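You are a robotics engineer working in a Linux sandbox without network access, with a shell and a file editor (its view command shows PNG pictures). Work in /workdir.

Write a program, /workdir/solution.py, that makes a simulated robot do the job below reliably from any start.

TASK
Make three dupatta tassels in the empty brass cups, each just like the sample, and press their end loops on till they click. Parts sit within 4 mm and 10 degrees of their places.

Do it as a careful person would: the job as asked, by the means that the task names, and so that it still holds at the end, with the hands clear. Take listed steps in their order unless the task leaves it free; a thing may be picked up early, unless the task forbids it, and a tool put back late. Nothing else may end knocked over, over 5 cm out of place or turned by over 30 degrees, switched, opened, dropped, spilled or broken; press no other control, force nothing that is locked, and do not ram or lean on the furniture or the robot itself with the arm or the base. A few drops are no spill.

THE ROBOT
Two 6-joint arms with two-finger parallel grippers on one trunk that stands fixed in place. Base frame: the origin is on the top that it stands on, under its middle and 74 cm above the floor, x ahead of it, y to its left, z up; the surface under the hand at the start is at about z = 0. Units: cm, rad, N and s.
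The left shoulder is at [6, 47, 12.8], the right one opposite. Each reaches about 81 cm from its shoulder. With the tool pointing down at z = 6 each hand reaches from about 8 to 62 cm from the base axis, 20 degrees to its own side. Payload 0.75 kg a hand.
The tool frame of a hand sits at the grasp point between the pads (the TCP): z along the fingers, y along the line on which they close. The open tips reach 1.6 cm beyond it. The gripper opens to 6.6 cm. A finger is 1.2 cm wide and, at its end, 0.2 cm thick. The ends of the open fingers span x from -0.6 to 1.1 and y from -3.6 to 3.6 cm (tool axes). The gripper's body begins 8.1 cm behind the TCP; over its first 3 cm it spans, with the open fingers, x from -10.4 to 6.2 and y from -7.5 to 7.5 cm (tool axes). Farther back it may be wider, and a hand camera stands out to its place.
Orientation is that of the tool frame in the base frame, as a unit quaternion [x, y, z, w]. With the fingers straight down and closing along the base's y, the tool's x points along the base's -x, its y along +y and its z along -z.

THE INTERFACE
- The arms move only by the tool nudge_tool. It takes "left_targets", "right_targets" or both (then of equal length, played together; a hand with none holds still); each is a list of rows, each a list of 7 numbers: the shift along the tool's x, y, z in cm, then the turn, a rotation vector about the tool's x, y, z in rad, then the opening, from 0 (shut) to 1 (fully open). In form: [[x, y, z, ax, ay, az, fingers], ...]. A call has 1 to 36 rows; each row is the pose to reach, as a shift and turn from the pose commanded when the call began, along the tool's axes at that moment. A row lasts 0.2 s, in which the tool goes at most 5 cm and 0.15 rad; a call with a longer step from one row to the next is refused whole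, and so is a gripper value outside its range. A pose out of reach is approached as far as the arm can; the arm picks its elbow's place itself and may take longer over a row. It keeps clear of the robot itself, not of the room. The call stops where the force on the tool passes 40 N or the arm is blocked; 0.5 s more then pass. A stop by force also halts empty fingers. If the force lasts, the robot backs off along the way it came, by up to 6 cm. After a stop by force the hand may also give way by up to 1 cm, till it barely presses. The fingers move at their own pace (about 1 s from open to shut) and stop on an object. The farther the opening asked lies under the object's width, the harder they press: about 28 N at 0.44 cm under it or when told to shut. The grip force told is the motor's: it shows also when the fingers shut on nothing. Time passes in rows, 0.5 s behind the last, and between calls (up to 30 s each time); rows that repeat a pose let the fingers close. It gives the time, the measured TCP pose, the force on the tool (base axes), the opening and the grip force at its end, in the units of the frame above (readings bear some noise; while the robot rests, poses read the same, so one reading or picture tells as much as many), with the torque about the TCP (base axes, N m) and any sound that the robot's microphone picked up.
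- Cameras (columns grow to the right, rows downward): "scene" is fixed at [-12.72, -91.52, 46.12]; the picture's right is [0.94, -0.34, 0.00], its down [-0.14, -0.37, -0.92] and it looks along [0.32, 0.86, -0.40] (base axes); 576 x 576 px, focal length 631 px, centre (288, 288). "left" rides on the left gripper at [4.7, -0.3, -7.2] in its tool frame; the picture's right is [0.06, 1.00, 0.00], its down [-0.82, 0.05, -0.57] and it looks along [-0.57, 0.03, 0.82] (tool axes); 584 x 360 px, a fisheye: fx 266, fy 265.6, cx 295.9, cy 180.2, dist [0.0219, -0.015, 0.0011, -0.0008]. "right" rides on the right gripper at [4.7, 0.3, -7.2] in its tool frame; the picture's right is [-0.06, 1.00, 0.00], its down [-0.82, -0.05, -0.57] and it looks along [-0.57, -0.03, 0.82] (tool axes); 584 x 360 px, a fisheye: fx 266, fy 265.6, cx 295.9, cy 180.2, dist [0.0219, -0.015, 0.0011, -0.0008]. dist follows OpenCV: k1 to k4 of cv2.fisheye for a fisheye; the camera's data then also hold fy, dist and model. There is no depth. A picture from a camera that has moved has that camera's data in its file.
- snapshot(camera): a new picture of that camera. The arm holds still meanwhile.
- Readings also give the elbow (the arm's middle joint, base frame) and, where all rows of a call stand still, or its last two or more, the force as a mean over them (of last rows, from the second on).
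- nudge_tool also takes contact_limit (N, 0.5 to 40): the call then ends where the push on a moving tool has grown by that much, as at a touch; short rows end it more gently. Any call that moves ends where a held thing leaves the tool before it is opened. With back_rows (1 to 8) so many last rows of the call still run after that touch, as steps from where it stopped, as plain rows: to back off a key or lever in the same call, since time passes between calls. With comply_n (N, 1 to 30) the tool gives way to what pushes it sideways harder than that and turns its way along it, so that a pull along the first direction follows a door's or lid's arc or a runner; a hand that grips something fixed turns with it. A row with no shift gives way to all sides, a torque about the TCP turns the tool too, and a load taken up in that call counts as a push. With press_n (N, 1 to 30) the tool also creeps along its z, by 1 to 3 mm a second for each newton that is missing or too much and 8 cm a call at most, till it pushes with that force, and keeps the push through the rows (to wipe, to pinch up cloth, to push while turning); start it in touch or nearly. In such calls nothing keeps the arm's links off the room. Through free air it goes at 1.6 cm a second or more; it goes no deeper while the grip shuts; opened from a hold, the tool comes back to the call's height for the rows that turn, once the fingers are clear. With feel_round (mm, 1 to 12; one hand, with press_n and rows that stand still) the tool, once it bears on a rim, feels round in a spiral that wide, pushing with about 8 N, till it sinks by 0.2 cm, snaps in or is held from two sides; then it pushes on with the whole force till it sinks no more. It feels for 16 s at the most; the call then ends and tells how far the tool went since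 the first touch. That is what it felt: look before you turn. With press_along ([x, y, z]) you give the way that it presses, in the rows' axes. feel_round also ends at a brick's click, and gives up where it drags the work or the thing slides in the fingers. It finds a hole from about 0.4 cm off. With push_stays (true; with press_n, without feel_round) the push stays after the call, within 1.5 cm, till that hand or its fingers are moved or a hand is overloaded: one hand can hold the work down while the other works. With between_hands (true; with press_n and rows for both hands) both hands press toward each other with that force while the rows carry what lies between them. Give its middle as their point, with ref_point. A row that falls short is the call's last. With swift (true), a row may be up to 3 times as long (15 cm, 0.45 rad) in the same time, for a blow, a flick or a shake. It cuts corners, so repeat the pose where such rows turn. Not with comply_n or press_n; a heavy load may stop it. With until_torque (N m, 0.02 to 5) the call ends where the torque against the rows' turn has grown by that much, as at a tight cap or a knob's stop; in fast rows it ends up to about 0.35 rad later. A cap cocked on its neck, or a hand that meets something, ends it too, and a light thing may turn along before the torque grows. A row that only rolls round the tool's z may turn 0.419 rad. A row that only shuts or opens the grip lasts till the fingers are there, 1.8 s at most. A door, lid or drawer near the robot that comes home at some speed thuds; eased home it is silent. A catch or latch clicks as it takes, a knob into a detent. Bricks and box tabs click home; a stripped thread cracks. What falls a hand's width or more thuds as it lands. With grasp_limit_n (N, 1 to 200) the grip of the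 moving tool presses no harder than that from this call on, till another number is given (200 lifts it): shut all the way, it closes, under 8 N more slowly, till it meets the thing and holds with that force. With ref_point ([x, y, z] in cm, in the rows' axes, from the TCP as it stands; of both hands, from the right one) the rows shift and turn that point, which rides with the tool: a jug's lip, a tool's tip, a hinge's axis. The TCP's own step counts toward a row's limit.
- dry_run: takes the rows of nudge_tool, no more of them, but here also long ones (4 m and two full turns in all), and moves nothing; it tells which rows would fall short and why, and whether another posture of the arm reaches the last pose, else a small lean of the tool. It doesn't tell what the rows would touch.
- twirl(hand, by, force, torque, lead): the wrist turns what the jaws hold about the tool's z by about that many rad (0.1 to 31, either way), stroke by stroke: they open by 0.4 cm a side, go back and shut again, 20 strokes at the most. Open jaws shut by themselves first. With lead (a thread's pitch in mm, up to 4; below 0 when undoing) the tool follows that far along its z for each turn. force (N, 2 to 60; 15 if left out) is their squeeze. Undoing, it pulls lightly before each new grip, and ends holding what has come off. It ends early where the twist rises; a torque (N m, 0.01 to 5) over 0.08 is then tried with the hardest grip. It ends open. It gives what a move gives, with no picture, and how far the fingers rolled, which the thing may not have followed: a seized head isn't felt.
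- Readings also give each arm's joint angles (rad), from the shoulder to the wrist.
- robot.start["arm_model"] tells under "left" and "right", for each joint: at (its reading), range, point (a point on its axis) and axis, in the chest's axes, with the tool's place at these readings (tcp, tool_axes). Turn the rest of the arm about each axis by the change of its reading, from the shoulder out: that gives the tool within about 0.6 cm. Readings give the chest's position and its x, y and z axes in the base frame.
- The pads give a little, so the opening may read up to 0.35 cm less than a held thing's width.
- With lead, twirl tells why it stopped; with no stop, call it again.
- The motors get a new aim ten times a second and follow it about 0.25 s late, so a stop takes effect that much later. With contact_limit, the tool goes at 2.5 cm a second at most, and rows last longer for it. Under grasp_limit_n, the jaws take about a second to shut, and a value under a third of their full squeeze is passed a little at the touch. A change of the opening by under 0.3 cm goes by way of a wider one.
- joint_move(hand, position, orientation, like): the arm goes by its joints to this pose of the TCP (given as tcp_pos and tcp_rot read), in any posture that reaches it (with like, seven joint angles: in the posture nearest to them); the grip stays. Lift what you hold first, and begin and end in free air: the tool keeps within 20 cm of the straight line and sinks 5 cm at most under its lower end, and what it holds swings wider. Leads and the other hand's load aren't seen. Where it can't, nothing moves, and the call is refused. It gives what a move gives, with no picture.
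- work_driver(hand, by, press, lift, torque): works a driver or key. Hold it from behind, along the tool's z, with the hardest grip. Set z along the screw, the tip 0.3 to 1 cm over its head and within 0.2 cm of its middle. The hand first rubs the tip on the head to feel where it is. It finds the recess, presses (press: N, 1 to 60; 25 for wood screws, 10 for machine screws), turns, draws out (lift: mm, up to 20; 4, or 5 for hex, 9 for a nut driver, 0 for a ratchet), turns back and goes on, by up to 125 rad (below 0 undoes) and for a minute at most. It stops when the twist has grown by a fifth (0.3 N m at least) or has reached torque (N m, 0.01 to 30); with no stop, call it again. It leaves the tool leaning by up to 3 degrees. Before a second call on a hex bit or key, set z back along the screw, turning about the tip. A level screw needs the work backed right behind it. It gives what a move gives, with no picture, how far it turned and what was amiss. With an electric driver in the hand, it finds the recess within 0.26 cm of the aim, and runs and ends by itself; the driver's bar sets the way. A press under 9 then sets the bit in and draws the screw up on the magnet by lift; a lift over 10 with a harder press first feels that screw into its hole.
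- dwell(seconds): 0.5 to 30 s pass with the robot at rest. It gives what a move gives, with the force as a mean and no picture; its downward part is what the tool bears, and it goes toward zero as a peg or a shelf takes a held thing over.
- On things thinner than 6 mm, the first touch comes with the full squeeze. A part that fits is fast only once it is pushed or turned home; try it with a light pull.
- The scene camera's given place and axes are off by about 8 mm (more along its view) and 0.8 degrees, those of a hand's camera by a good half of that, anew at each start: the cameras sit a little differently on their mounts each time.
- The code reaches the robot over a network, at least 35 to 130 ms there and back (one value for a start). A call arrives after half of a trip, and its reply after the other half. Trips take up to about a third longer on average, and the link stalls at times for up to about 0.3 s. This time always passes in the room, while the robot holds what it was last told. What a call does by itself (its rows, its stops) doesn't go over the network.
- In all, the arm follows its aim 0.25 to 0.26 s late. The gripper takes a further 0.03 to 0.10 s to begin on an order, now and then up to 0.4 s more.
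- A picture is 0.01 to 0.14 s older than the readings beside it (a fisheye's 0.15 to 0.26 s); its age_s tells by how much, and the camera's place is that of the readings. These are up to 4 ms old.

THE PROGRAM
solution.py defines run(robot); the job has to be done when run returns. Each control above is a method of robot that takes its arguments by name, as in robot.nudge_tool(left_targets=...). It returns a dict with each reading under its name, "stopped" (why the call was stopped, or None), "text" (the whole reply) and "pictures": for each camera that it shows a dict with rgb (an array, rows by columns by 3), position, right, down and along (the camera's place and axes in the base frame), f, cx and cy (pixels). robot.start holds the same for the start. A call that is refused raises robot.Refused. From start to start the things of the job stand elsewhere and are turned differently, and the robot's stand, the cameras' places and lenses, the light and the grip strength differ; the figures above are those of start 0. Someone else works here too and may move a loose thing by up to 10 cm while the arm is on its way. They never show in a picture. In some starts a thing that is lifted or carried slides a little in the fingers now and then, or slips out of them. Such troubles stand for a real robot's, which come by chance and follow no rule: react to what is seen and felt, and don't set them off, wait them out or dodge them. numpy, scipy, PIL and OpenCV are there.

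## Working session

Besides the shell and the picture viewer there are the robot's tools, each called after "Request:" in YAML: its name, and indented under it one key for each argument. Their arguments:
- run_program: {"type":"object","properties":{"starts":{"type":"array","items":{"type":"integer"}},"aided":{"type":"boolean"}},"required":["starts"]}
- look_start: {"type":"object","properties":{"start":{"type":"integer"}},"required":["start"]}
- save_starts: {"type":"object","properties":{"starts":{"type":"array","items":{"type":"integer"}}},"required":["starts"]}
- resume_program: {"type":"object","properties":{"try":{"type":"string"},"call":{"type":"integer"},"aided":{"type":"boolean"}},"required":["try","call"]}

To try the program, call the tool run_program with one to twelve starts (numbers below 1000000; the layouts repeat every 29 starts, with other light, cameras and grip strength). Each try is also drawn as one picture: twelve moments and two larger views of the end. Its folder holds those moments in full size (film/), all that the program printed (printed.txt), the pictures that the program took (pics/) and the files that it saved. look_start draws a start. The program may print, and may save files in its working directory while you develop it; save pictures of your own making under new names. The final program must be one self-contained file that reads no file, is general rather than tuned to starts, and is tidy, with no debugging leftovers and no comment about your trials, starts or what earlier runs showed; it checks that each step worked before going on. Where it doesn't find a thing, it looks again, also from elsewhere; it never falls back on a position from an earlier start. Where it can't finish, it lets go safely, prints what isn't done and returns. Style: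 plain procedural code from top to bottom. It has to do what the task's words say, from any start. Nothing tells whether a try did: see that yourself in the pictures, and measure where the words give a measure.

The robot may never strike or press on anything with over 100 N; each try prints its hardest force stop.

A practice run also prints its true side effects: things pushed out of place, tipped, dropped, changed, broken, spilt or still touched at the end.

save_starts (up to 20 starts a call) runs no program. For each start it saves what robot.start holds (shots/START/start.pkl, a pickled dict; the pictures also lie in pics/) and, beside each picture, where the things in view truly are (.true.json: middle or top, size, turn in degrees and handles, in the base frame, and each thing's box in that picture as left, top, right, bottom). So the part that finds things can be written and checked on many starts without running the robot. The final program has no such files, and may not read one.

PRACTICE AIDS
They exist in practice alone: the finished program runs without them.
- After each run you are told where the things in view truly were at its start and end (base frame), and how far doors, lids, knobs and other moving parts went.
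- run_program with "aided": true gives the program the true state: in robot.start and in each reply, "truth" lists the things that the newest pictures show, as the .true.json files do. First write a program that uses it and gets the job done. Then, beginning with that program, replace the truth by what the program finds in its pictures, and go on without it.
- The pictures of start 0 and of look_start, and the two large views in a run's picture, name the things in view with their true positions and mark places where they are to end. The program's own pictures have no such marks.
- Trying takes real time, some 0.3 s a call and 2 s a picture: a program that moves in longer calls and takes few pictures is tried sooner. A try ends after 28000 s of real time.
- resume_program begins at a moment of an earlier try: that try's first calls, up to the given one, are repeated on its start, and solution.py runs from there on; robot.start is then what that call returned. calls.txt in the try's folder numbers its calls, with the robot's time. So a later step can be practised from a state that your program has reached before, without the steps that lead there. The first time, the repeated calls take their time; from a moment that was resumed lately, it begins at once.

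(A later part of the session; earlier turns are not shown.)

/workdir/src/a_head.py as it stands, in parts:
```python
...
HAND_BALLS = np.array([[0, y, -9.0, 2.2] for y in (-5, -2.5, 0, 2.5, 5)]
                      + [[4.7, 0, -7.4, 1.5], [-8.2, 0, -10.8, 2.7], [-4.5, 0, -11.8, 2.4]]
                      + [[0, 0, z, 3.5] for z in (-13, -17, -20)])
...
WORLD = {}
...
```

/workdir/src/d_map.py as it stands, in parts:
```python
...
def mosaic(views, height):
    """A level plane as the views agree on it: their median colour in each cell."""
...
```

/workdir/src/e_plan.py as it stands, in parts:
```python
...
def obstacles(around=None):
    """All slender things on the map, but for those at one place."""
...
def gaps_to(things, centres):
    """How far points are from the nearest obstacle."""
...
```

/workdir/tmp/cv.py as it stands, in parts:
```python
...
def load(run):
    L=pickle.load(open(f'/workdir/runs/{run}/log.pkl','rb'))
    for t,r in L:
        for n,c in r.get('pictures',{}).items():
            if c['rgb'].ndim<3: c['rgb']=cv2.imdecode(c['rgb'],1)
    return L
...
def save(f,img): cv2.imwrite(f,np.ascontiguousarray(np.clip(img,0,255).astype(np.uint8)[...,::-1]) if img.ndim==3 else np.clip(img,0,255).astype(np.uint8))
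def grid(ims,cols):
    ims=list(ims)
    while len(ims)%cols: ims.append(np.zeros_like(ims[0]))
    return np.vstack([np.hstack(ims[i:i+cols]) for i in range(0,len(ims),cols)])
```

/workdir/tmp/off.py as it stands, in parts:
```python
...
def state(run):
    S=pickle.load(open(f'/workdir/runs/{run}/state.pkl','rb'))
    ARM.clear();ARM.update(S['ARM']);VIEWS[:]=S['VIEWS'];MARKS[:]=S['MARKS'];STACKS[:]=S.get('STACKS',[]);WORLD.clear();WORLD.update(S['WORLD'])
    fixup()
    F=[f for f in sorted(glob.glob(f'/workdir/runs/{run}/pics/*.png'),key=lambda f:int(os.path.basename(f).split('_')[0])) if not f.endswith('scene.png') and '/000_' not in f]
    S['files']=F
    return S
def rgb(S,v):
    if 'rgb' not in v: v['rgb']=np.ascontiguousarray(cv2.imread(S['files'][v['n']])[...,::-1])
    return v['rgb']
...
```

```bash
cd /workdir; cat src/b_arm.py src/f_survey.py; cat dev/wrap.py dev/m2.py tmp/off.py tmp/g.sh tmp/ed.py
```

```text
# ---------------------------------------------------------------- arms

def load_arm(hand, start):
    """Note an arm's model, its camera and its first reading."""
    model, picture = start["arm_model"][hand], start["pictures"][hand]
    chest = UP * start["chest position"][2]
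    position = np.array(start[hand + "_tcp_pos"], float)
    axes = Rotation.from_quat(start[hand + "_tcp_rot"]).as_matrix()
    ARM[hand] = {
        "axis": unit(np.array(model["axis"], float)[JOINTS]), "point": np.array(model["point"])[JOINTS] + chest,
        "at": np.array(model["at"])[JOINTS], "range": np.array(model["range"])[JOINTS],
        "tcp": np.array(model["tcp"]) + chest, "axes": axes_of(*model["tool_axes"]),
        "errors": np.zeros(len(ERROR_SPREAD)), "order": (position, axes), "grip": 1.0,
        "way": np.ones(6), "wander": np.zeros(6), "load": None, "heard": "",
        "lens": {key: picture[key] for key in ("f", "fy", "cx", "cy", "dist")},
        "mount": (axes.T @ (picture["position"] - position),
                  axes.T @ axes_of(picture["right"], picture["down"], picture["along"])),
    }
    points = np.vstack([ARM[hand]["point"][[1, 2, 4]], ARM[hand]["tcp"]])
    ARM[hand]["links"] = length(np.diff(points, axis=0))
    take_reading(hand, start)
    ARM[hand]["aim"] = ARM[hand]["q"]


def chain(hand, q, true=True):
    """Tool position and axes, and each joint's axis and place: as they truly are, or as read."""
    arm = ARM[hand]
    errors = arm["errors"] * true
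    axes = turn([errors[3], errors[4], 0])
    shift = arm["point"][0] - axes @ arm["point"][0] + errors[:3]
    joint_axes, joint_points = [], []
    for axis, point, angle in zip(arm["axis"], arm["point"], q - arm["at"] + errors[5:11]):
        joint_axes.append(axes @ axis)
        joint_points.append(axes @ point + shift)
        axes = axes @ turn(axis * angle)
        shift = joint_points[-1] - axes @ point
    tool = axes @ arm["axes"]
    position = axes @ arm["tcp"] + shift + tool @ errors[11:14]
    return position, tool @ turn(errors[14:]), np.array(joint_axes), np.array(joint_points)


def take_reading(hand, reply):
    """Note the joint angles, made finer by the tool's position, which has more digits."""
    arm = ARM[hand]
    q = np.array(reply[hand + "_joint angles"], float)[JOINTS]
    position, _, axes, points = chain(hand, q, true=False)
    rates = np.cross(axes, position - points).T
    miss = np.array(reply[hand + "_tcp_pos"]) - position
    arm["q"] = q + rates.T @ np.linalg.solve(rates @ rates.T + 400 * np.eye(3), miss)
    arm["width"] = reply[hand + "_grip_width"]
    arm["heard"] += str(reply.get("heard", ""))


def pose(hand):
    return chain(hand, ARM[hand]["q"])[:2]


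def tool_point(hand, point):
    position, axes = pose(hand)
    return position + axes @ point


def bearing(hand, position):
    """Direction and distance of a place from the arm's base."""
    offset = position[:2] - ARM[hand]["point"][0, :2]
    return np.arctan2(offset[1], offset[0]), length(offset)


def solve(hand, position, axes, q=None):
    """Joint angles that truly reach a pose, or None."""
    arm = ARM[hand]
    wrist = position - arm["links"][2] * axes[:, 2]
    if length(wrist - arm["point"][1]) > arm["links"][:2].sum() + 1:
        return None
    if q is None:
        direction = bearing(hand, wrist)[0]
        roll = wrap(direction - np.arctan2(-axes[0, 1], axes[1, 1]))
        q = np.array([direction * INWARD[hand], 0.0, 1.8, 0.0, 0.9, roll * INWARD[hand]])
    for _ in range(25):
        here, tool, joint_axes, points = chain(hand, q)
        miss = np.r_[position - here, 20 * cv2.Rodrigues(axes @ tool.T)[0].ravel()]
        if abs(miss).max() < 2e-3:
            inside = (q > arm["range"][:, 0] + 0.06).all() and (q < arm["range"][:, 1] - 0.06).all()
            return q if inside and q[2] > 0.33 and q[4] > 0.15 else None
        rates = np.vstack([np.cross(joint_axes, here - points).T, 20 * joint_axes.T])
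        step = np.linalg.solve(rates.T @ rates + 0.02 * np.eye(6), rates.T @ miss)
        q = q + step * min(1, 0.4 / abs(step).max())
    return None


def lag(hand, q, way):
    """How far each joint's aim has to lead it, for it to move that way."""
    position, _, axes, points = chain(hand, q)
    levers = np.cross(axes[:, None], np.array([points[2], points[4], position]) - points[:, None]) @ -UP
    lever = (levers * CARRIED).sum(1)
    return way * (STICK + DRAG * abs(lever)) - SAG * lever


def drive(hand, goals, settle=2):
    """Run through joint goals, one a row. What a short move shows of the lag is used for the next."""
    arm = ARM[hand]
    before = last = arm["q"]
    aim, aims = arm["aim"], []
    for goal in goals:
        moving = abs(goal - last) > 5e-4
        arm["way"] = np.where(moving, np.sign(goal - last), arm["way"])
        wander = arm["wander"] * np.exp(-abs(goal - before).max() / 0.3)
        aim = np.where(moving, goal + lag(hand, goal, arm["way"]) + wander, aim)
        last = np.where(moving, goal, last)
        aims.append(aim)
    send(hand, aims + [aim] * settle)
    wander = np.clip(arm["aim"] - arm["q"] - lag(hand, arm["q"], arm["way"]), -0.018, 0.018)
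    arm["wander"] = np.where(last != before, wander, arm["wander"])


def send(hand, aims):
    """Command joint aims as rows of tool poses."""
    arm = ARM[hand]
    poses, waiting = [(arm["aim"], *arm["order"])], aims[::-1]
    while waiting:
        position, axes = chain(hand, waiting[-1], true=False)[:2]
        elbows = [waiting[-1][2], poses[-1][0][2]]
        hasty = min(elbows) < STRETCHED - 0.03 and np.ptp(elbows) > 0.025
        if hasty or length(position - poses[-1][1]) > 4.9 or length(turn_of(axes @ poses[-1][2].T)) > 0.147:
            waiting.append((waiting[-1] + poses[-1][0]) / 2)
        else:
            poses.append((waiting.pop(), position, axes))
    for first in range(1, len(poses), 36):
        batch = poses[first:first + 36]
        origin, axes = arm["order"]
        rows = [np.r_[axes.T @ (p - origin), turn_of(axes.T @ r), arm["grip"]].tolist() for _, p, r in batch]
        try:
            reply = WORLD["robot"].nudge_tool(**{hand + "_targets": rows})
        except WORLD["robot"].Refused as refusal:
            raise Trouble(f"a move of the {hand} hand was refused: {refusal}") from refusal
        take_reading(hand, reply)
        arm["aim"], arm["order"] = batch[-1][0], batch[-1][1:]
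        if reply["stopped"]:
            arm["aim"], arm["order"] = arm["q"], chain(hand, arm["q"], true=False)[:2]
            raise Trouble(f"the {hand} hand was stopped: {reply['stopped']}")


def eased(count):
    t = np.linspace(0, 1, count + 1)[1:]
    return 0.4 * t + 0.6 * t * t * (3 - 2 * t)


def slide(hand, position, axes, pace=1.2, settle=2):
    """Move the tool along a straight line, `pace` cm a row."""
    here, tool = pose(hand)
    twist, goals = turn_of(axes @ tool.T), [ARM[hand]["q"]]
    for t in eased(int(max(length(position - here) / pace, length(twist) / 0.08)) + 1):
        goals.append(solve(hand, here + t * (position - here), turn(t * twist) @ tool, goals[-1]))
        if goals[-1] is None:
            raise Trouble(f"the {hand} hand cannot reach {np.round(position, 1)}")
    drive(hand, goals[1:], settle)


def joint_path(hand, stops, pace):
    """Joint goals from stop to stop, about `pace` cm a row."""
    poses = [chain(hand, q)[:2] for q in stops]
    spans = [max(length(b[0] - a[0]), 30 * length(turn_of(b[1] @ a[1].T)), 25 * abs(qb - qa).max(), 1e-3)
             for a, b, qa, qb in zip(poses, poses[1:], stops, stops[1:])]
    along = np.r_[0, np.cumsum(spans)]
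    spots = eased(int(1.25 * along[-1] / pace) + 1) * along[-1]
    return np.stack([np.interp(spots, along, column) for column in np.transpose(stops)], -1)


def creep(hand, point, place, axes):
    """One short step that brings a point of the tool toward a place.

    Shoulder and elbow have much play, so they are not turned back: the wrist makes up for them."""
    arm = ARM[hand]
    position, tool, joint_axes, points = chain(hand, arm["q"])
    here = position + tool @ point
    miss = np.r_[place - here, 3 * turn_of(axes @ tool.T)]
    rates = np.vstack([np.cross(joint_axes, here - points).T, 3 * joint_axes.T])
    ease = np.array([1.0, 1.0, 1.5, 4.0, 4.0, 4.0])
    for _ in range(2):
        eased_rates = rates * ease
        step = ease * np.linalg.solve(eased_rates.T @ eased_rates + 10 * np.eye(6), eased_rates.T @ miss)
        ease[1:3] *= np.where((step * arm["way"] < 0) & (abs(step) < 0.004), 0.02, 1)[1:3]
    drive(hand, [arm["q"] + step], settle=1)


def sink(hand, point, place, axes, step=0.3, within=0.08):
    """Lower a point of the tool to a place in short steps. Gives False if something holds it up."""
    owed = 0.0
    for _ in range(40):
        here = tool_point(hand, point)
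        drop = min(here[2] - place[2], step)
        if drop < within:
            return True
        creep(hand, point, np.r_[place[:2], here[2] - drop], axes)
        owed = max(0.8 * owed + drop - (here - tool_point(hand, point))[2], 0)
        note("   sink", tool_point(hand, point) - place, round(owed, 2))
        if owed > 0.45:
            break
    return False


def centre(hand, point, place, axes, within=0.06):
    """Take out what is left of a point's sideways error."""
    for _ in range(4):
        here = tool_point(hand, point)
        if length((here - place)[:2]) < within:
            return
        creep(hand, point, np.r_[place[:2], here[2] - 0.03], axes)
        note("   centre", tool_point(hand, point) - place)


def grip(hand, width):
    """Set the opening in cm; 0 shuts the fingers with their full force."""
    ARM[hand]["grip"] = float(np.clip(width / FULL_OPENING, 0, 1))
    send(hand, [ARM[hand]["aim"]])


def renew_order(hand):
    """Order the arm outright to where it is, so that the pose from which rows count is known."""
    arm = ARM[hand]
    arm["aim"], arm["wander"] = arm["q"] + lag(hand, arm["q"], np.zeros(6)), np.zeros(6)
    position, axes = arm["order"] = chain(hand, arm["aim"], true=False)[:2]
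    try:
        take_reading(hand, WORLD["robot"].joint_move(
            hand=hand, position=position.tolist(), orientation=Rotation.from_matrix(axes).as_quat().tolist(),
            like=np.insert(arm["q"], 2, 0).tolist()))
    except WORLD["robot"].Refused as refusal:
        print(f"The {hand} hand goes on from its readings: {refusal}")


def post(hand, azimuth, radius, height, swivel=0, tilt=0):
    """A pose given about the arm's base, with angles in degrees counted toward the other arm."""
    position = ARM[hand]["point"][0] * [1, 1, 0] + radius * level(INWARD[hand] * np.radians(azimuth)) + UP * height
    return position, attitude(INWARD[hand] * np.radians(azimuth + swivel), np.radians(tilt))


# ---------------------------------------------------------------- survey

def look_around(hand, shift):
    """Pictures from all lookouts, which are shifted by so many degrees and raised a little with it."""
    views = []
    for azimuth, radius, height, swivel, tilt in LOOKOUTS[hand]:
        goal = solve(hand, *post(hand, azimuth + shift, radius, height + abs(shift) / 2, swivel, tilt))
        if goal is not None:
            drive(hand, joint_path(hand, [ARM[hand]["q"], goal], 4.0))
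            views.append(snap(hand))
    drive(hand, joint_path(hand, [ARM[hand]["q"], solve(hand, *post(hand, *HOME))], 4.0))
    return views


def calibrate():
    """Find the small parts in all pictures, and with them the errors of cameras and arms."""
    for hand in HANDS:
        views = [view for view in VIEWS if view["hand"] == hand]
        calibrate_mount(hand, views)
        ARM[hand]["table colour"] = table_colour(views)
    for gates in ((4, 3, 2, 1.2), (1.2, 0.8)):
        for view in VIEWS:
            place_view(view)
            view["sights"] = spot_parts(view)
        for gate in gates:
            gather(VIEWS, gate)
            adjust(3)


def map_table():
    """Put cups, tassels, sample and whatever else stands in the way on the map."""
    cups, red = find_cups(VIEWS), red_columns(VIEWS)
    rack, sample_foot = find_rack(red), find_sample(VIEWS, red)
    for foot in cups:
        STACKS.append({"cup": new_mark("cup", foot, CUP_FLOOR), "parts": []})
        sight_mark(VIEWS, STACKS[-1]["cup"])
    for foot in rack:
        sight_mark(VIEWS, new_mark("tassel", foot, RACK_FLOOR))
    adjust(3)
    cups = [stack["cup"]["foot"] for stack in STACKS]
    along = unit(cups[2] - cups[0])
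    WORLD["row"] = np.arctan2(along[1], along[0])
    block = [[*(cups[1] + t * along)[:2], 3.3, BLOCK_TOP] for t in np.linspace(-8.5, 8.5, 9)]
    block += [[*(cups[1] + t * along)[:2], 1.5, 1.2] for t in (-12, 12)]
    for mark in MARKS:
        if mark["kind"] in LAYERS[1:] and min(length(mark["foot"][:2] - c[:2]) - c[2] for c in block) < 0:
            mark["there"] = False
    for kind in LAYERS[1:]:
        for mark in [mark for mark in MARKS if mark["kind"] == kind and mark["there"]][3:]:
            mark["there"] = False
    WORLD["block"] = block
    WORLD["fixtures"] = block + TRUNK + [[*place[:2], 2.9, 2.8] for place in np.linspace(rack[0], rack[2], 5)]
    WORLD["fixtures"] += [[sample_foot[0] + x, sample_foot[1] + y, radius, top] for x, y, radius, top in SAMPLE]
    WORLD["clutter"], WORLD["lost at"] = map_clutter(VIEWS), cups[1]


def survey():
    """Look the table over with both hands, calibrate them and map everything; if need be, again from elsewhere."""
    for hand in HANDS:
        slide(hand, *post(hand, *HOME), pace=3.0)
        renew_order(hand)
    for shift in (0, 4, -4):
        try:
            for hand in HANDS:
                VIEWS.extend(look_around(hand, shift))
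            calibrate()
            return map_table()
        except Trouble as trouble:
            print("Looking again:", trouble)
    raise Trouble("the things of the job were not found")


import pickle,contextlib,traceback,time,sys
CALLS=[];TRUTH={};ALL=[]
class Spy:
    def __init__(s,r): s.r=r;s.start=r.start;s.Refused=r.Refused
    def __getattr__(s,n):
        def call(**k):
            r=getattr(s.r,n)(**k)
            CALLS.append((n,k,{a:b for a,b in r.items() if a!='pictures'},{h:(ARM[h]['aim'].copy(),ARM[h]['errors'].copy()) for h in ARM}))
            if 'time_s' in r: WORLD['time']=r['time_s']
            if r.get('stopped'): print('STOPPED',len(CALLS),r['stopped'])
            if r.get('heard'): print('SOUND',len(CALLS),r['heard'])
            for t in r.get('truth',[]): TRUTH[t['name'],tuple(t['centre'])]=t
            if 'truth' in r: WORLD['truth']=r['truth']
            return r
        return call
_snap=snap
def snap(hand,*a,**k):
    v=_snap(hand,*a,**k);v['call']=len(CALLS);v['n']=len(ALL);v['tag']=WORLD.get('tag');ALL.append(v)
    if len(ALL)>27: ALL[-4].pop('rgb',None)
    return v
def dump():
    for v in ALL: v.pop('rgb',None)
    pickle.dump(dict(ARM=ARM,VIEWS=VIEWS,ALL=ALL,MARKS=MARKS,STACKS=STACKS,CALLS=CALLS,TRUTH=list(TRUTH.values()),WORLD={k:v for k,v in WORLD.items() if k not in('robot','colours','finger gap','shown','masked')}),open('state.pkl','wb'))
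def run(robot):
    np.set_printoptions(suppress=True,precision=2,linewidth=200,legacy='1.25')
    cv2.setNumThreads(0)
    with open('out.txt','w',buffering=1) as f, contextlib.redirect_stdout(f):
        try: main(Spy(robot))
        except Exception: traceback.print_exc(file=f)
        print('END t',WORLD.get('time'),'calls',len(CALLS),'pics',len(ALL),'cpu',round(time.process_time()))
        dump()
NAME={'bead':'large bead','pearl':'pearl bead','cap':'bell cap','loop':'end loop','spare':'spare bead','tassel':'silk tassel'}
def note(*a): print(*a) if a[0][0]==' ' or a[0]=='travel' else print(*a,'call',len(CALLS),'pic',len(ALL))
def truth_near(kind,p):
    T=[t for t in WORLD.get('truth',[]) if t['name']==NAME[kind]]
    return min(T,key=lambda t:length(np.array(t['centre'])-p)) if T else None
def truth_miss(kind,foot,axis=UP):
    t=truth_near(kind,foot+UP*TALL[kind]/2)
    return f"| T-e {np.array(t['centre'])-axis*TALL[kind]/2-foot} tilt {t['tilt']}" if t else ''
def truth_load(hand):
    L=ARM[hand]['load'];return truth_miss(L['kind'],load_foot(hand),pose(hand)[1]@L['axis'])
def truth_grasp(hand): note('  grasp',truth_load(hand))
def truth_tip(stack,tip):
    m=stack['parts'][-1];t=truth_near(m['kind'],m['foot']+UP*TALL[m['kind']]/2)
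    return f"| T-tip {(np.array(t['centre'])-tip)[:2]} tilt {t['tilt']}" if t else ''
def checkpoint():
    pickle.dump(dict(ARM=ARM,MARKS=MARKS,STACKS=STACKS,SHUNNED=SHUNNED,WORLD={k:v for k,v in WORLD.items() if k not in('robot','colours','finger gap','shown','masked','clutter')}),open(f'ck{len(CALLS)}.pkl','wb'))
    import os
    if not os.path.exists('clutter.pkl'): pickle.dump(WORLD['clutter'],open('clutter.pkl','wb'))
def restore(run,call):
    S=pickle.load(open(f'/workdir/runs/{run}/ck{call}.pkl','rb'))
    ARM.update(S['ARM']);MARKS[:]=S['MARKS'];STACKS[:]=S['STACKS'];SHUNNED[:]=S.get('SHUNNED',[]);WORLD.update(S['WORLD']);WORLD['clutter']=pickle.load(open(f'/workdir/runs/{run}/clutter.pkl','rb'))
def main(robot):
    WORLD['robot']=robot
    for h in HANDS: load_arm(h,robot.start)
    survey()
    print([(m['kind'],m.get('count'),m['foot']) for m in MARKS if m['there']])
    try: work()
    finally:
        withdraw();print('DONE',[len(s['parts']) for s in STACKS])
from cv import load,pics,save,grid,pickle,sys
import time,glob
exec(''.join(open(f).read() for f in sorted(glob.glob('/workdir/src/[a-y]_*.py'))))
def truths(L):
    TT={}
    for tag,r in L:
        for t in r.get('truth',[]): TT[t['name'],tuple(t['centre'])]=t
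    return list(TT.values())
NAME={'bead':'large bead','pearl':'pearl bead','cap':'bell cap','loop':'end loop','spare':'spare bead','tassel':'silk tassel'}
def replay(run):
    L=load(run);ARM.clear();VIEWS.clear();MARKS.clear();WORLD.clear()
    for h in HANDS: load_arm(h,L[0][1])
    class Rb:
        def snapshot(s,camera): return {'pictures':{camera:s.c}}
    WORLD['robot']=rb=Rb()
    for c in pics(L):
        if c['name']=='scene' or c['tag'] in('fing','start'): continue
        take_reading(c['name'],c['read']);rb.c=c;snap(c['name'])
    return L
def show(view,scale=1):
    im=cv2.resize(view['rgb'],None,fx=scale,fy=scale,interpolation=cv2.INTER_CUBIC)
    for s in view['sights']:
        for p in s['pixels']: cv2.circle(im,tuple(np.round((p+.5)*scale-.5).astype(int)),0,(255,0,255) if 'mark' in s else (255,0,0),-1)
        cv2.putText(im,s['kind'][:2],tuple((s['pixels'].max(0)*scale).astype(int)),0,.4,(0,0,255))
    return im
import os
def calibrated(s,fresh=False):
    f=f'/workdir/tmp/cal{s}.pkl'
    if fresh or not os.path.exists(f):
        L=replay(f'006_start{s}');T=truths(L)
        for h in HANDS:
            V=[v for v in VIEWS if v['hand']==h]
            calibrate_mount(h,V);ARM[h]['table colour']=table_colour(V)
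        for v in VIEWS: place_view(v);v['sights']=spot_parts(v)
        for gate in(4,3,2,1.2): gather(VIEWS,gate);adjust(3)
        for v in VIEWS: v['sights']=spot_parts(v)
        for gate in(1.2,.8): gather(VIEWS,gate);adjust(3)
        pickle.dump((ARM,VIEWS,MARKS,T),open(f,'wb'))
    A,V,M,T=pickle.load(open(f,'rb'))
    ARM.clear();ARM.update(A);VIEWS[:]=V;MARKS[:]=M;WORLD.clear();fixup()
    for v in V:
        for s in v['sights']: s['lift']=middle_of(s['kind'])
    E=[]
    for m in MARKS:
        X=np.array([[*t['centre'][:2],t['foot_top_z'][0]] for t in T if t['name']==NAME[m['kind']]]);E.append(m['foot']-X[length(X-m['foot']).argmin()])
    return T,np.median(E,0)*[1,1,0]
def fixup():
    for a in ARM.values(): a['links']=length(np.diff(np.vstack([a['point'][[1,2,4]],a['tcp']]),axis=0))
def note(*a): pass
def truth_miss(*a): return ''
truth_load=truth_tip=truth_miss
def state(run):
    S=pickle.load(open(f'/workdir/runs/{run}/state.pkl','rb'))
    ARM.clear();ARM.update(S['ARM']);VIEWS[:]=S['VIEWS'];MARKS[:]=S['MARKS'];STACKS[:]=S.get('STACKS',[]);WORLD.clear();WORLD.update(S['WORLD'])
    fixup()
    F=[f for f in sorted(glob.glob(f'/workdir/runs/{run}/pics/*.png'),key=lambda f:int(os.path.basename(f).split('_')[0])) if not f.endswith('scene.png') and '/000_' not in f]
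    S['files']=F
    return S
def rgb(S,v):
    if 'rgb' not in v: v['rgb']=np.ascontiguousarray(cv2.imread(S['files'][v['n']])[...,::-1])
    return v['rgb']
def side(S,v,foot,w,z0,z1,ppc,axis=UP):
    """picture resampled on the upright plane through foot facing the camera"""
    a=unit(np.cross(foot-v['eye'],axis))
    u,z=np.meshgrid(np.arange(-w*ppc,w*ppc+.1)/ppc,np.arange(z1*ppc,z0*ppc-.1,-1)/ppc)
    p=pixels_of(v,foot+u[...,None]*a+z[...,None]*axis).astype(np.float32)
    return cv2.remap(rgb(S,v),p,None,cv2.INTER_CUBIC)
#!/bin/bash
# g.sh RUNPREFIX [pattern]
for d in /workdir/runs/$1*; do echo "== $(basename $d)"; grep -E "${2:-^[A-Z]|Error|  File}" $d/out.txt | grep -vE "${3:-^MOVE|^SOUND.*snap}" | sed -E "s/'name': '[a-z ]+', //; s/'size': \[[^]]*\], //; s/, 'foot_top_z.*\}/}/; s/array\(//g; s/  +/ /g; s/; the commanded pose is now the measured one//" | cut -c1-${W:-190}; done
def sub(f,a,b,n=1):
    f='/workdir/'+f;s=open(f).read();assert s.count(a)>=1,(f,a);open(f,'w').write(s.replace(a,b) if n==0 else s.replace(a,b,n))
def between(f,a,b,new):
    f='/workdir/'+f;s=open(f).read();i=s.index(a);j=s.index(b,i) if b else len(s);open(f,'w').write(s[:i]+new+s[j:])
H,B,V,M,P,F,G,J,Z=['src/'+x+'.py' for x in 'a_head b_arm c_vision d_map e_plan f_survey g_hands h_job z_run'.split()]
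```

```bash
cd /workdir/tmp; cat > y1.py <<'E'
from off import *
S=state('021_start28')
np.set_printoptions(suppress=True,precision=2,linewidth=200)
last={}
for i,(n,k,r,a) in enumerate(S['CALLS']):
    ys=[(t['name'],t['centre']) for t in r.get('truth',[]) if 'yarn' in t['name'] or 'basket' in t['name']]
    if ys:
        new=[y for y in ys if (y[0],tuple(y[1])) not in last]
        for y in new: last[y[0],tuple(y[1])]=1
        if new: print(i+1,n,round(r.get('time_s',0)),new)
print([v['call'] for v in S['ALL']])
E
python3 y1.py; grep -nE '^(MOVE|RELAY|SOUND|TROUBLE)' ../runs/021_start28/out.txt | cut -c1-200; ls ../runs/021_start28 ../runs/021_start28/film
```

```text
7 nudge_tool 11 [('ball of yarn', [53.1, -34.5, 10.5])]
176 nudge_tool 258 [('ball of yarn', [48.6, -42.1, 5.3])]
301 nudge_tool 422 [('ball of yarn', [48.1, -26.9, 4.7])]
500 nudge_tool 715 [('ball of yarn', [58.7, -26.0, 5.5])]
572 nudge_tool 840 [('ball of yarn', [48.2, -26.9, 4.7])]
574 nudge_tool 842 [('ball of yarn', [48.3, -26.8, 4.7])]
[6, 8, 10, 12, 14, 16, 18, 20, 22, 24, 27, 29, 31, 33, 35, 37, 39, 41, 43, 45, 47, 49, 51, 54, 56, 60, 63, 65, 83, 85, 87, 91, 94, 96, 112, 114, 116, 120, 123, 125, 144, 147, 149, 153, 156, 158, 169, 175, 178, 180, 184, 187, 189, 201, 206, 208, 210, 216, 219, 221, 235, 240, 243, 245, 249, 252, 254, 264, 270, 273, 275, 279, 282, 284, 294, 299, 302, 304, 308, 311, 313, 329, 334, 337, 339, 347, 350, 352, 363, 369, 372, 374, 378, 381, 383, 397, 403, 405, 407, 411, 414, 418, 427, 430, 432, 437, 440, 442, 452, 458, 461, 463, 465, 469, 472, 474, 484, 490, 493, 495, 498, 501, 503, 514, 521, 525, 532, 534, 536, 538, 540, 542, 546, 549, 551, 562, 569, 571, 573, 577, 580, 582, 588, 590, 592, 594, 598, 601, 603, 611]
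5:MOVE tassel [19.65 36.98  0.8 ] to [27.6   3.24  1.81] left 18 rooms 1.5 4.0 headings [-21.29 -63.73] 71.9 call 52 pic 23
38:MOVE tassel [23.36 41.47  0.8 ] to [27.57 10.22  1.8 ] left 18 rooms 1.8 3.9 headings [-17.66 -59.61] 136.3 call 83 pic 29
69:MOVE tassel [27.1  46.01  0.8 ] to [27.54 17.24  1.8 ] left 18 rooms 2.9 3.9 headings [ -2.7 -54.1] 172.5 call 112 pic 35
104:MOVE cap [  8.11 -13.13  -0.02] to [27.6   3.24  1.81] right 18 rooms 3.0 4.5 headings [86.43 66.74] 216.2 call 145 pic 41
143:MOVE cap [37.66  7.84 -0.01] to [27.54 17.24  1.8 ] left 18 rooms 2.2 4.4 headings [-51.04 -54.1 ] 258.2 call 176 pic 48
181:MOVE cap [39.43 -2.09 -0.02] to [27.57 10.22  1.8 ] left 18 rooms 3.7 1.9 headings [-55.75 -59.61] 292.3 call 206 pic 55
224:MOVE bead [ 31.31 -22.57   0.4 ] to [27.6   3.24  1.81] right 18 rooms 3.1 4.6 headings [43.99 66.74] 337.7 call 241 pic 62
262:MOVE bead [11.96 -0.98  0.  ] to [27.54 17.24  1.8 ] left 18 rooms 2.3 4.2 headings [-127.92  -54.1 ] 378.6 call 271 pic 69
299:MOVE bead [ 38.34 -29.66  -0.01] to [27.57 10.22  1.8 ] right 26 rooms 0.3 1.7 headings [-1.8  69.35] 418.9 call 300 pic 76
342:MOVE pearl [14.8   9.59  0.  ] to [27.57 10.22  1.8 ] left 18 rooms 5.6 3.6 headings [-76.76 -59.61] 467.5 call 335 pic 83
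385:MOVE pearl [ 34.43 -39.61   0.  ] to [27.6   3.24  1.81] right 18 rooms 4.1 4.7 headings [14.58 66.74] 512.2 call 370 pic 90
426:RELAY pearl [ 14.49 -36.22  -0.  ] to [42.  0.  0.] right -24 call 403 pic 97
441:TROUBLE the pearl has turned too far in the fingers 568.5 call 414 pic 101
456:MOVE pearl [18.13 -3.21  0.  ] to [27.54 17.24  1.8 ] left 18 rooms 2.3 4.4 headings [-76.42 -54.1 ] 597.8 call 428 pic 103
498:MOVE loop [ 4.15 -6.8   0.  ] to [27.57 10.22  1.8 ] right 42 rooms 0.9 3.1 headings [168.4   54.35] 648.8 call 461 pic 111
533:SOUND 485 snap
540:MOVE loop [ 46.1  -13.61   0.  ] to [27.54 17.24  1.8 ] left 42 rooms 1.2 5.2 headings [-65.81 -54.1 ] 701.6 call 491 pic 118
582:TROUBLE the loop has turned too far in the fingers 739.7 call 521 pic 125
598:MOVE loop [14.99  9.22  0.  ] to [27.54 17.24  1.8 ] left 10 rooms 4.4 4.3 headings [-81.79 -54.1 ] 778.4 call 538 pic 130
632:SOUND 563 snap
639:RELAY loop [ 38.69 -24.02   0.  ] to [15.  9.  0.] right 18 call 569 pic 137
662:MOVE loop [14.97  8.89 -0.  ] to [27.6   3.24  1.81] right 18 rooms 3.9 5.1 headings [106.28  66.74] 864.4 call 590 pic 144
693:SOUND 612 snap
../runs/021_start28:
calls.txt
ck112.pkl
ck144.pkl
ck175.pkl
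ck206.pkl
ck240.pkl
ck270.pkl
ck299.pkl
ck334.pkl
ck369.pkl
ck403.pkl
ck414.pkl
ck427.pkl
ck458.pkl
ck488.pkl
ck52.pkl
ck521.pkl
ck536.pkl
ck566.pkl
ck588.pkl
ck83.pkl
clutter.pkl
film
film.png
out.txt
pics
printed.txt
solution.py
state.pkl

../runs/021_start28/film:
00_0s.png
01_29s.png
02_68s.png
03_124s.png
04_160s.png
05_201s.png
06_289s.png
07_359s.png
08_445s.png
09_561s.png
10_778s.png
11_900s.png
```

```bash
cd /workdir/tmp; cat > y2.py <<'E'
from off import *
S=state('021_start28')
np.set_printoptions(suppress=True,precision=2,linewidth=200)
for i,(n,k,r,a) in enumerate(S['CALLS']):
    ys=[(t['centre']) for t in r.get('truth',[]) if 'yarn' in t['name'] or 'basket' in t['name']]
    if ys and n=='snapshot': print(i+1,n,round(r.get('time_s',0)),ys)
print([t for t in S['TRUTH'] if 'yarn' in t['name'] or 'bask' in t['name']])
ims=[cv2.imread(f)[...,::-1] for f in sorted(glob.glob('/workdir/runs/021_start28/film/*.png'))]
print(ims[0].shape)
E
python3 y2.py | cut -c1-1500; cat ../shots/28/pics/*scene*.true.json 2>/dev/null | python3 -c "
import json,sys
d=json.load(sys.stdin)
for t in (d if isinstance(d,list) else d.get('things',d)):
    if 'yarn' in t['name'] or 'bask' in t['name']: print(t)"; cat p3.py
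```

```text
8 snapshot 0 [[53.1, -34.5, 10.5]]
12 snapshot 0 [[53.1, -34.5, 10.5]]
14 snapshot 0 [[53.1, -34.5, 10.5]]
16 snapshot 0 [[53.1, -34.5, 10.5]]
18 snapshot 0 [[53.1, -34.5, 10.5]]
31 snapshot 0 [[53.1, -34.5, 10.5]]
33 snapshot 0 [[53.1, -34.5, 10.5]]
35 snapshot 0 [[53.1, -34.5, 10.5]]
54 snapshot 0 [[53.1, -34.5, 10.5]]
56 snapshot 0 [[53.1, -34.5, 10.5]]
60 snapshot 0 [[53.1, -34.5, 10.5]]
114 snapshot 0 [[53.1, -34.5, 10.5]]
116 snapshot 0 [[53.1, -34.5, 10.5]]
120 snapshot 0 [[53.1, -34.5, 10.5]]
123 snapshot 0 [[53.1, -34.5, 10.5]]
125 snapshot 0 [[53.1, -34.5, 10.5]]
144 snapshot 0 [[53.1, -34.5, 10.5]]
189 snapshot 0 [[53.1, -34.5, 10.5]]
201 snapshot 0 [[53.1, -34.5, 10.5]]
206 snapshot 0 [[48.6, -42.1, 5.3], [53.1, -34.5, 10.5]]
284 snapshot 0 [[53.1, -34.5, 10.5]]
294 snapshot 0 [[53.1, -34.5, 10.5]]
299 snapshot 0 [[48.6, -42.1, 5.3], [53.1, -34.5, 10.5]]
302 snapshot 0 [[48.1, -26.9, 4.7]]
304 snapshot 0 [[48.1, -26.9, 4.7]]
308 snapshot 0 [[48.1, -26.9, 4.7]]
311 snapshot 0 [[48.1, -26.9, 4.7]]
369 snapshot 0 [[48.6, -42.1, 5.3], [53.1, -34.5, 10.5]]
372 snapshot 0 [[48.6, -42.1, 5.3]]
374 snapshot 0 [[48.6, -42.1, 5.3]]
378 snapshot 0 [[48.6, -42.1, 5.3]]
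381 snapshot 0 [[48.6, -42.1, 5.3]]
442 snapshot 0 [[53.1, -34.5, 10.5]]
452 snapshot 0 [[53.1, -34.5, 10.5]]
458 snapshot 0 [[53.1, -34.5, 10.5], [48.6, -42.1, 5.3]]
490 snapshot 0 [[48.1, -26.9, 4.7]]
493 snapshot 0 [[48.1, -26.9, 4.7]]
495 snapshot 0 [[48.1, -26.9, 4.7]]
498 snapshot 0 [[48.1, -26.9, 4.7]]
501 snapshot 0 [[48.1, -26.9, 4.7], [58.7, -26.0, 5.5]]
503 snapshot 0 [[48.6, -42.1, 5.3]]
521 snapshot 0 [[48.6, -42.1, 5.3]]
551 snapshot 0 [[48.6, -42.1, 5.3], [53.1, -34.5, 10.5]]
562 snapshot 0 [[48.6, -42.1, 5.3]]
569 snapshot 0 [[48.1, -26.9, 4.7]]
571 snapshot 0 [[48.1, -26.9, 4.7]]
573 snapshot 0 [[48.2, -26.9, 4.7]]
577 snapshot 0 [[48.3, -26.8, 4.7]]
580 snapshot 0 [[48.3, -26.8, 4.7]]
[{'name': 'ball of yarn', 'centre': [53.1, -34.5, 10.5], 'size': [15.5, 8.2, 7.8], 'yaw': -73.0, 'tilt': 20, 'foot_top_z': [5.0, 16.1]}, {'name': 'ball of yarn', 'centre': [48.6, -42.1, 5.3], 'size': [15.5, 8.2, 7.8], 'yaw': 106.0, 'tilt': 14, 'foot_top_z': [-0.4, 11.0]}, {'name': 'ball of yarn', 'centre': [48.1, -26.9, 4.7], 'size': [15.5, 8.2, 7.8], 'yaw': -97.0, 'tilt': 0, 'foot_top_z': [0.8, 8.6]}, {'name': 'ball of yarn', 'centre': [58.7, -26.0, 5.5], 'size': [15.5, 8.2, 7.8], 'yaw': 95.0, 'tilt': 17, 'foot_top_z': [-0.7, 11.7]}, {'name': 'ball of yarn', 'centre': [48.2, -26.9, 4.7], 'size': [15.5, 8.2, 7.8], 'yaw': -98.0, 'tilt': 0, 'foot_top_z': [0.8, 8.6]}, {'name': 'ball of yarn', 'centre': [48.3, -26.8, 4.7], 'size': [15.5, 8.2, 7.8], 'yaw': -98.0, 'tilt': 0, 'foot_top_z': [0.8, 8.6]}]
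(400, 640, 3)
from off import *
run=sys.argv[1];S=state(run)
ims=[rgb(S,S['ALL'][int(n)]) for n in sys.argv[2:]]
save('/workdir/tmp/a.png',grid(ims,2 if len(ims)<7 else 3))
```

```bash
cd /workdir/tmp; rm -f a.png; sed -n 636,662p ../runs/021_start28/out.txt | cut -c1-220; python3 - <<'E'
from off import *
S=state('021_start28')
ims=[rgb(S,S['ALL'][n]) for n in (137,138,139,140)]
F=sorted(glob.glob('/workdir/runs/021_start28/film/*.png'))
ims+= [cv2.resize(cv2.imread(F[k])[...,::-1],(584,360)) for k in (10,11)]
save('/workdir/tmp/a.png',grid(ims,2))
E
```

```text
travel right 16
   sight loop (1.0, 0.62, -0.014, array([ 0.16, -0.65, -0.58], dtype=float32))
  located [ 0.   -0.03 -0.01] | T-e [-0.29 -0.18 -0.  ] tilt 0
RELAY loop [ 38.69 -24.02   0.  ] to [15.  9.  0.] right 18 call 569 pic 137
travel right 22
   sight loop (0.84, 0.62, -0.001, array([ 0.17, -0.62, -0.62], dtype=float32))
  located [0.06 0.03 0.  ] | T-e [-0.35 -0.21 -0.  ] tilt 0
   sight loop (0.96, 0.64, 0.019, array([ 0.19, -0.72, -0.52], dtype=float32))
  located [-0.01  0.04  0.  ] | T-e [-0.33 -0.25 -0.  ] tilt 0
  ring [ 97.74 -80.76] {'name': 'end loop', 'centre': [38.4, -24.2, 1.3], 'size': [1.4, 1.3, 2.6], 'yaw': 100.0, 'tilt': 0, 'foot_top_z': [0.0, 2.6]}
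   sink [-0.02  0.02  0.12] 0.06
   sink [0.05 0.03 0.04] 0.08
   sight loop (0.86, 0.61, -0.003, array([ 0.18, -0.68, -0.85], dtype=float32))
  located [0.03 0.01 0.  ] | T-e [-0.36 -0.26 -0.  ] tilt 0
  gripped 1.19 off [-0.02  0.   -0.06] moved [-0.02 -0.03 -0.1 ]
  grasp | T-e [-0.24 -0.23  0.1 ] tilt 0
  load [-0.05 -0.01 -0.06] turned 0 match 1.0 width 1.19 | T-e [-0.35 -0.29  0.06] tilt 0
travel right 41
  load [-0.   -0.01 -0.  ] turned 4 match 1.0 width 1.19 | T-e [-0.11 -0.15  0.06] tilt 0
   sink [-0.03 -0.06  0.29] 0.02
   sink [ 0.04 -0.01  0.03] 0.05
   sight loop (0.88, 0.82, 0.0, array([ 0.13, -0.53, -0.69], dtype=float32))
  located [-0.03 -0.07  0.  ] | T-e [-0.07 -0.13 -0.  ] tilt 0
travel right 1
   sight loop (0.84, 0.92, -0.005, array([ 0.14, -0.51, -0.67], dtype=float32))
  located [-0.   -0.04 -0.  ] | T-e [-0.07 -0.09  0.  ] tilt 0
MOVE loop [14.97  8.89 -0.  ] to [27.6   3.24  1.81] right 18 rooms 3.9 5.1 headings [106.28  66.74] 864.4 call 590 pic 144
```

View /workdir/tmp/a.png

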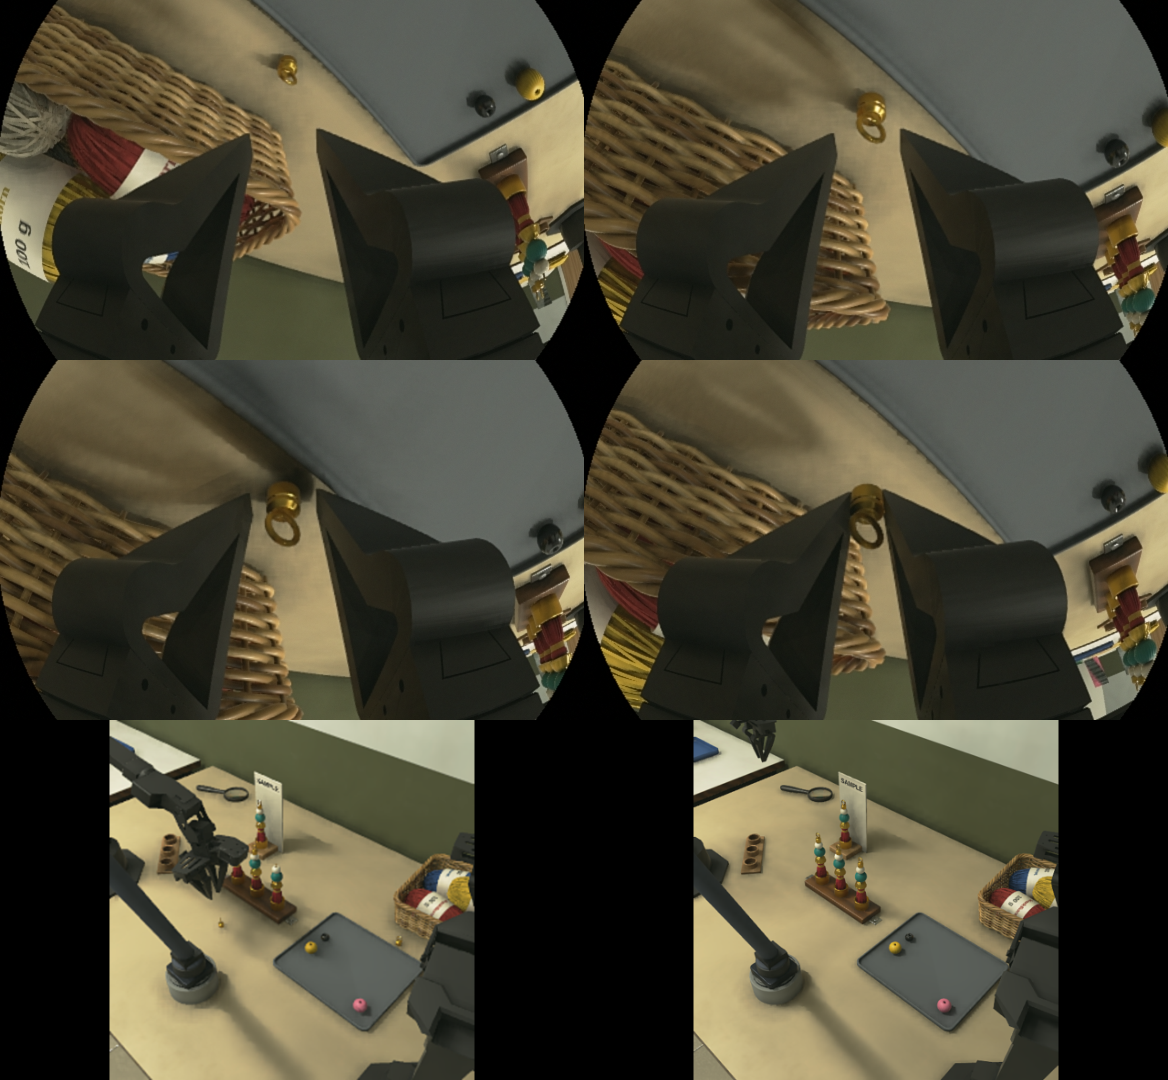

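```bash
cd /workdir/tmp; rm -f a.png; python3 - <<'E'
from off import *
S=state('021_start28')
np.set_printoptions(suppress=True,precision=2,linewidth=200)
F=sorted(glob.glob('/workdir/runs/021_start28/film/*.png'))
ims=[cv2.resize(cv2.imread(F[k])[100:260,430:540,::-1],None,fx=3.4,fy=3.4,interpolation=cv2.INTER_CUBIC) for k in (0,3,8,9,10,11)]
save('/workdir/tmp/a.png',grid(ims,3))
for n in (76,77,78,79,137,138,139,140):
    v=S['ALL'][n]
    c=v['tcp']+HAND_BALLS[:,:3]@v['tool'].T
    g=gaps_to(obstacles(),c)-HAND_BALLS[:,3]
    print(n,v['call'],v['tcp'],np.degrees(np.arctan2(*v['tool'][1::-1,2])),g)
    if n in(78,139): print(c)
for i in range(568,584):
    r=S['CALLS'][i][2]; print(i+1,S['CALLS'][i][0],r.get('right_force'),r.get('right_tcp_pos'))
E
```

```text
76 302 [ 35.92 -29.86  10.5 ] -2.051794810397692 [12.07 11.88 11.76 11.5  11.31 12.47  7.7  10.55 13.34 16.39 18.83]
77 304 [ 38.31 -29.56   4.42] -2.2066004851035474 [ 7.06  6.58  6.39  6.35  5.88  6.61  2.54  6.46  8.32 11.89 13.79]
78 308 [ 38.31 -29.63   2.11] -0.6797942024568733 [ 6.57  6.08  5.93  5.83  5.34  4.45  2.45  5.05  7.25 10.53 13.15]
[[ 34.22 -34.59  10.16]
 [ 34.29 -32.09  10.18]
 [ 34.36 -29.59  10.2 ]
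 [ 34.44 -27.09  10.22]
 [ 34.51 -24.59  10.24]
 [ 30.84 -29.46   6.7 ]
 [ 40.94 -29.82  15.41]
 [ 37.18 -29.71  14.69]
 [ 32.61 -29.57  13.8 ]
 [ 30.86 -29.55  17.39]
 [ 29.54 -29.53  20.09]]
79 311 [ 38.36 -29.43   5.63] -0.8236501773895271 [ 7.29  7.07  6.9   6.64  6.43  7.88  2.72  6.32  9.06 11.96 14.3 ]
137 571 [ 37.74 -25.18  10.78] 49.827680656113195 [ 4.66  6.29  8.19  9.79 11.59 10.    5.98  7.79  9.13 12.03 14.67]
138 573 [ 38.67 -24.25   4.33] 50.275368138809306 [1.65 2.66 4.26 5.8  7.42 6.56 1.4  4.12 6.02 7.73 9.66]
139 577 [ 38.73 -23.97   2.03] 49.524938236169746 [-0.3   1.47  3.4   4.88  6.86  5.21  1.4   3.56  4.44  7.14  8.64]
[[ 40.75 -29.3   10.6 ]
 [ 38.84 -27.69  10.6 ]
 [ 36.93 -26.08  10.59]
 [ 35.01 -24.47  10.59]
 [ 33.1  -22.86  10.58]
 [ 34.37 -29.13   7.62]
 [ 41.58 -20.53  14.84]
 [ 39.12 -23.46  14.64]
 [ 36.13 -27.02  14.4 ]
 [ 35.32 -27.96  18.2 ]
 [ 34.72 -28.67  21.05]]
140 580 [ 38.79 -23.86   5.2 ] 49.58790245061431 [ 2.31  3.31  4.71  5.99  7.75  6.6   1.72  4.23  6.31  8.07 10.14]
569 snapshot None None
570 nudge_tool [-8.3, -4.3, -1.5] [37.55, -25.53, 10.49]
571 snapshot None None
572 nudge_tool [-1.4, 0.2, 8.5] [38.34, -24.51, 4.08]
573 snapshot None None
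574 nudge_tool [1.5, 0.5, 5.3] [38.33, -24.14, 2.12]
575 nudge_tool [-0.2, 0.8, 5.5] [38.33, -24.21, 1.87]
576 nudge_tool [3.8, 2.7, 6.4] [38.37, -24.2, 1.8]
577 snapshot None None
578 nudge_tool [2.3, 2.2, 11.3] [38.35, -24.23, 1.7]
579 nudge_tool [2.2, 0.3, -8.1] [38.51, -24.13, 4.93]
580 snapshot None None
581 nudge_tool [-1.5, -14.6, 0.8] [15.38, 8.63, 5.09]
582 snapshot None None
583 nudge_tool [-0.4, 1.6, 5.7] [15.12, 8.64, 2.01]
584 nudge_tool [0.1, 0.7, 4.9] [15.2, 8.59, 1.74]
```

View /workdir/tmp/a.png

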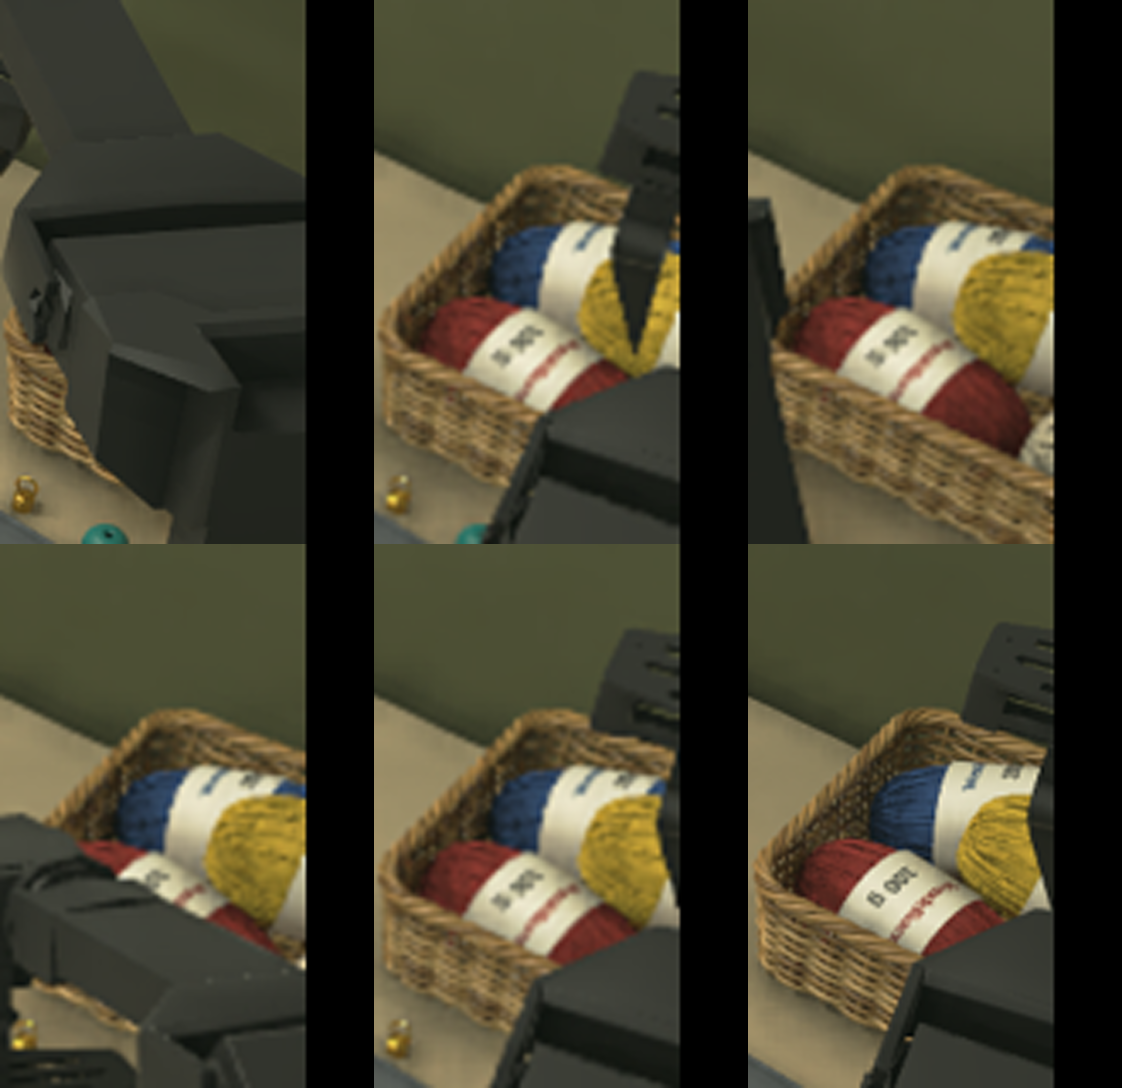

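```bash
cd /workdir/tmp; rm -f a.png; python3 - <<'E'
from off import *
S=state('021_start28')
np.set_printoptions(suppress=True,precision=2,linewidth=200)
V=[v for v in S['ALL'][:13]]
for v in V: rgb(S,v)
ims=[]
for h in (1,8,9.5,11):
    m=(np.clip(mosaic(V,h)*128,0,255)).astype(np.uint8)
    for top,col in((9.5,(255,0,0)),(16.5,(0,0,255))):
        c=cv2.findContours((WORLD['clutter'][top]==0).astype(np.uint8),cv2.RETR_EXTERNAL,cv2.CHAIN_APPROX_NONE)[0]
        cv2.drawContours(m,c,-1,col,1)
    m=m[(30+8)*4:,:(50)*4]
    ims.append(cv2.resize(m,None,fx=3,fy=3,interpolation=cv2.INTER_CUBIC))
save('/workdir/tmp/a.png',grid(ims,2))
im=cv2.imread('/workdir/runs/021_start28/film.png');print(im.shape)
cv2.imwrite('/workdir/tmp/b.png',im[-im.shape[0]*2//5:])
E
```

```text
(1000, 1280, 3)
```

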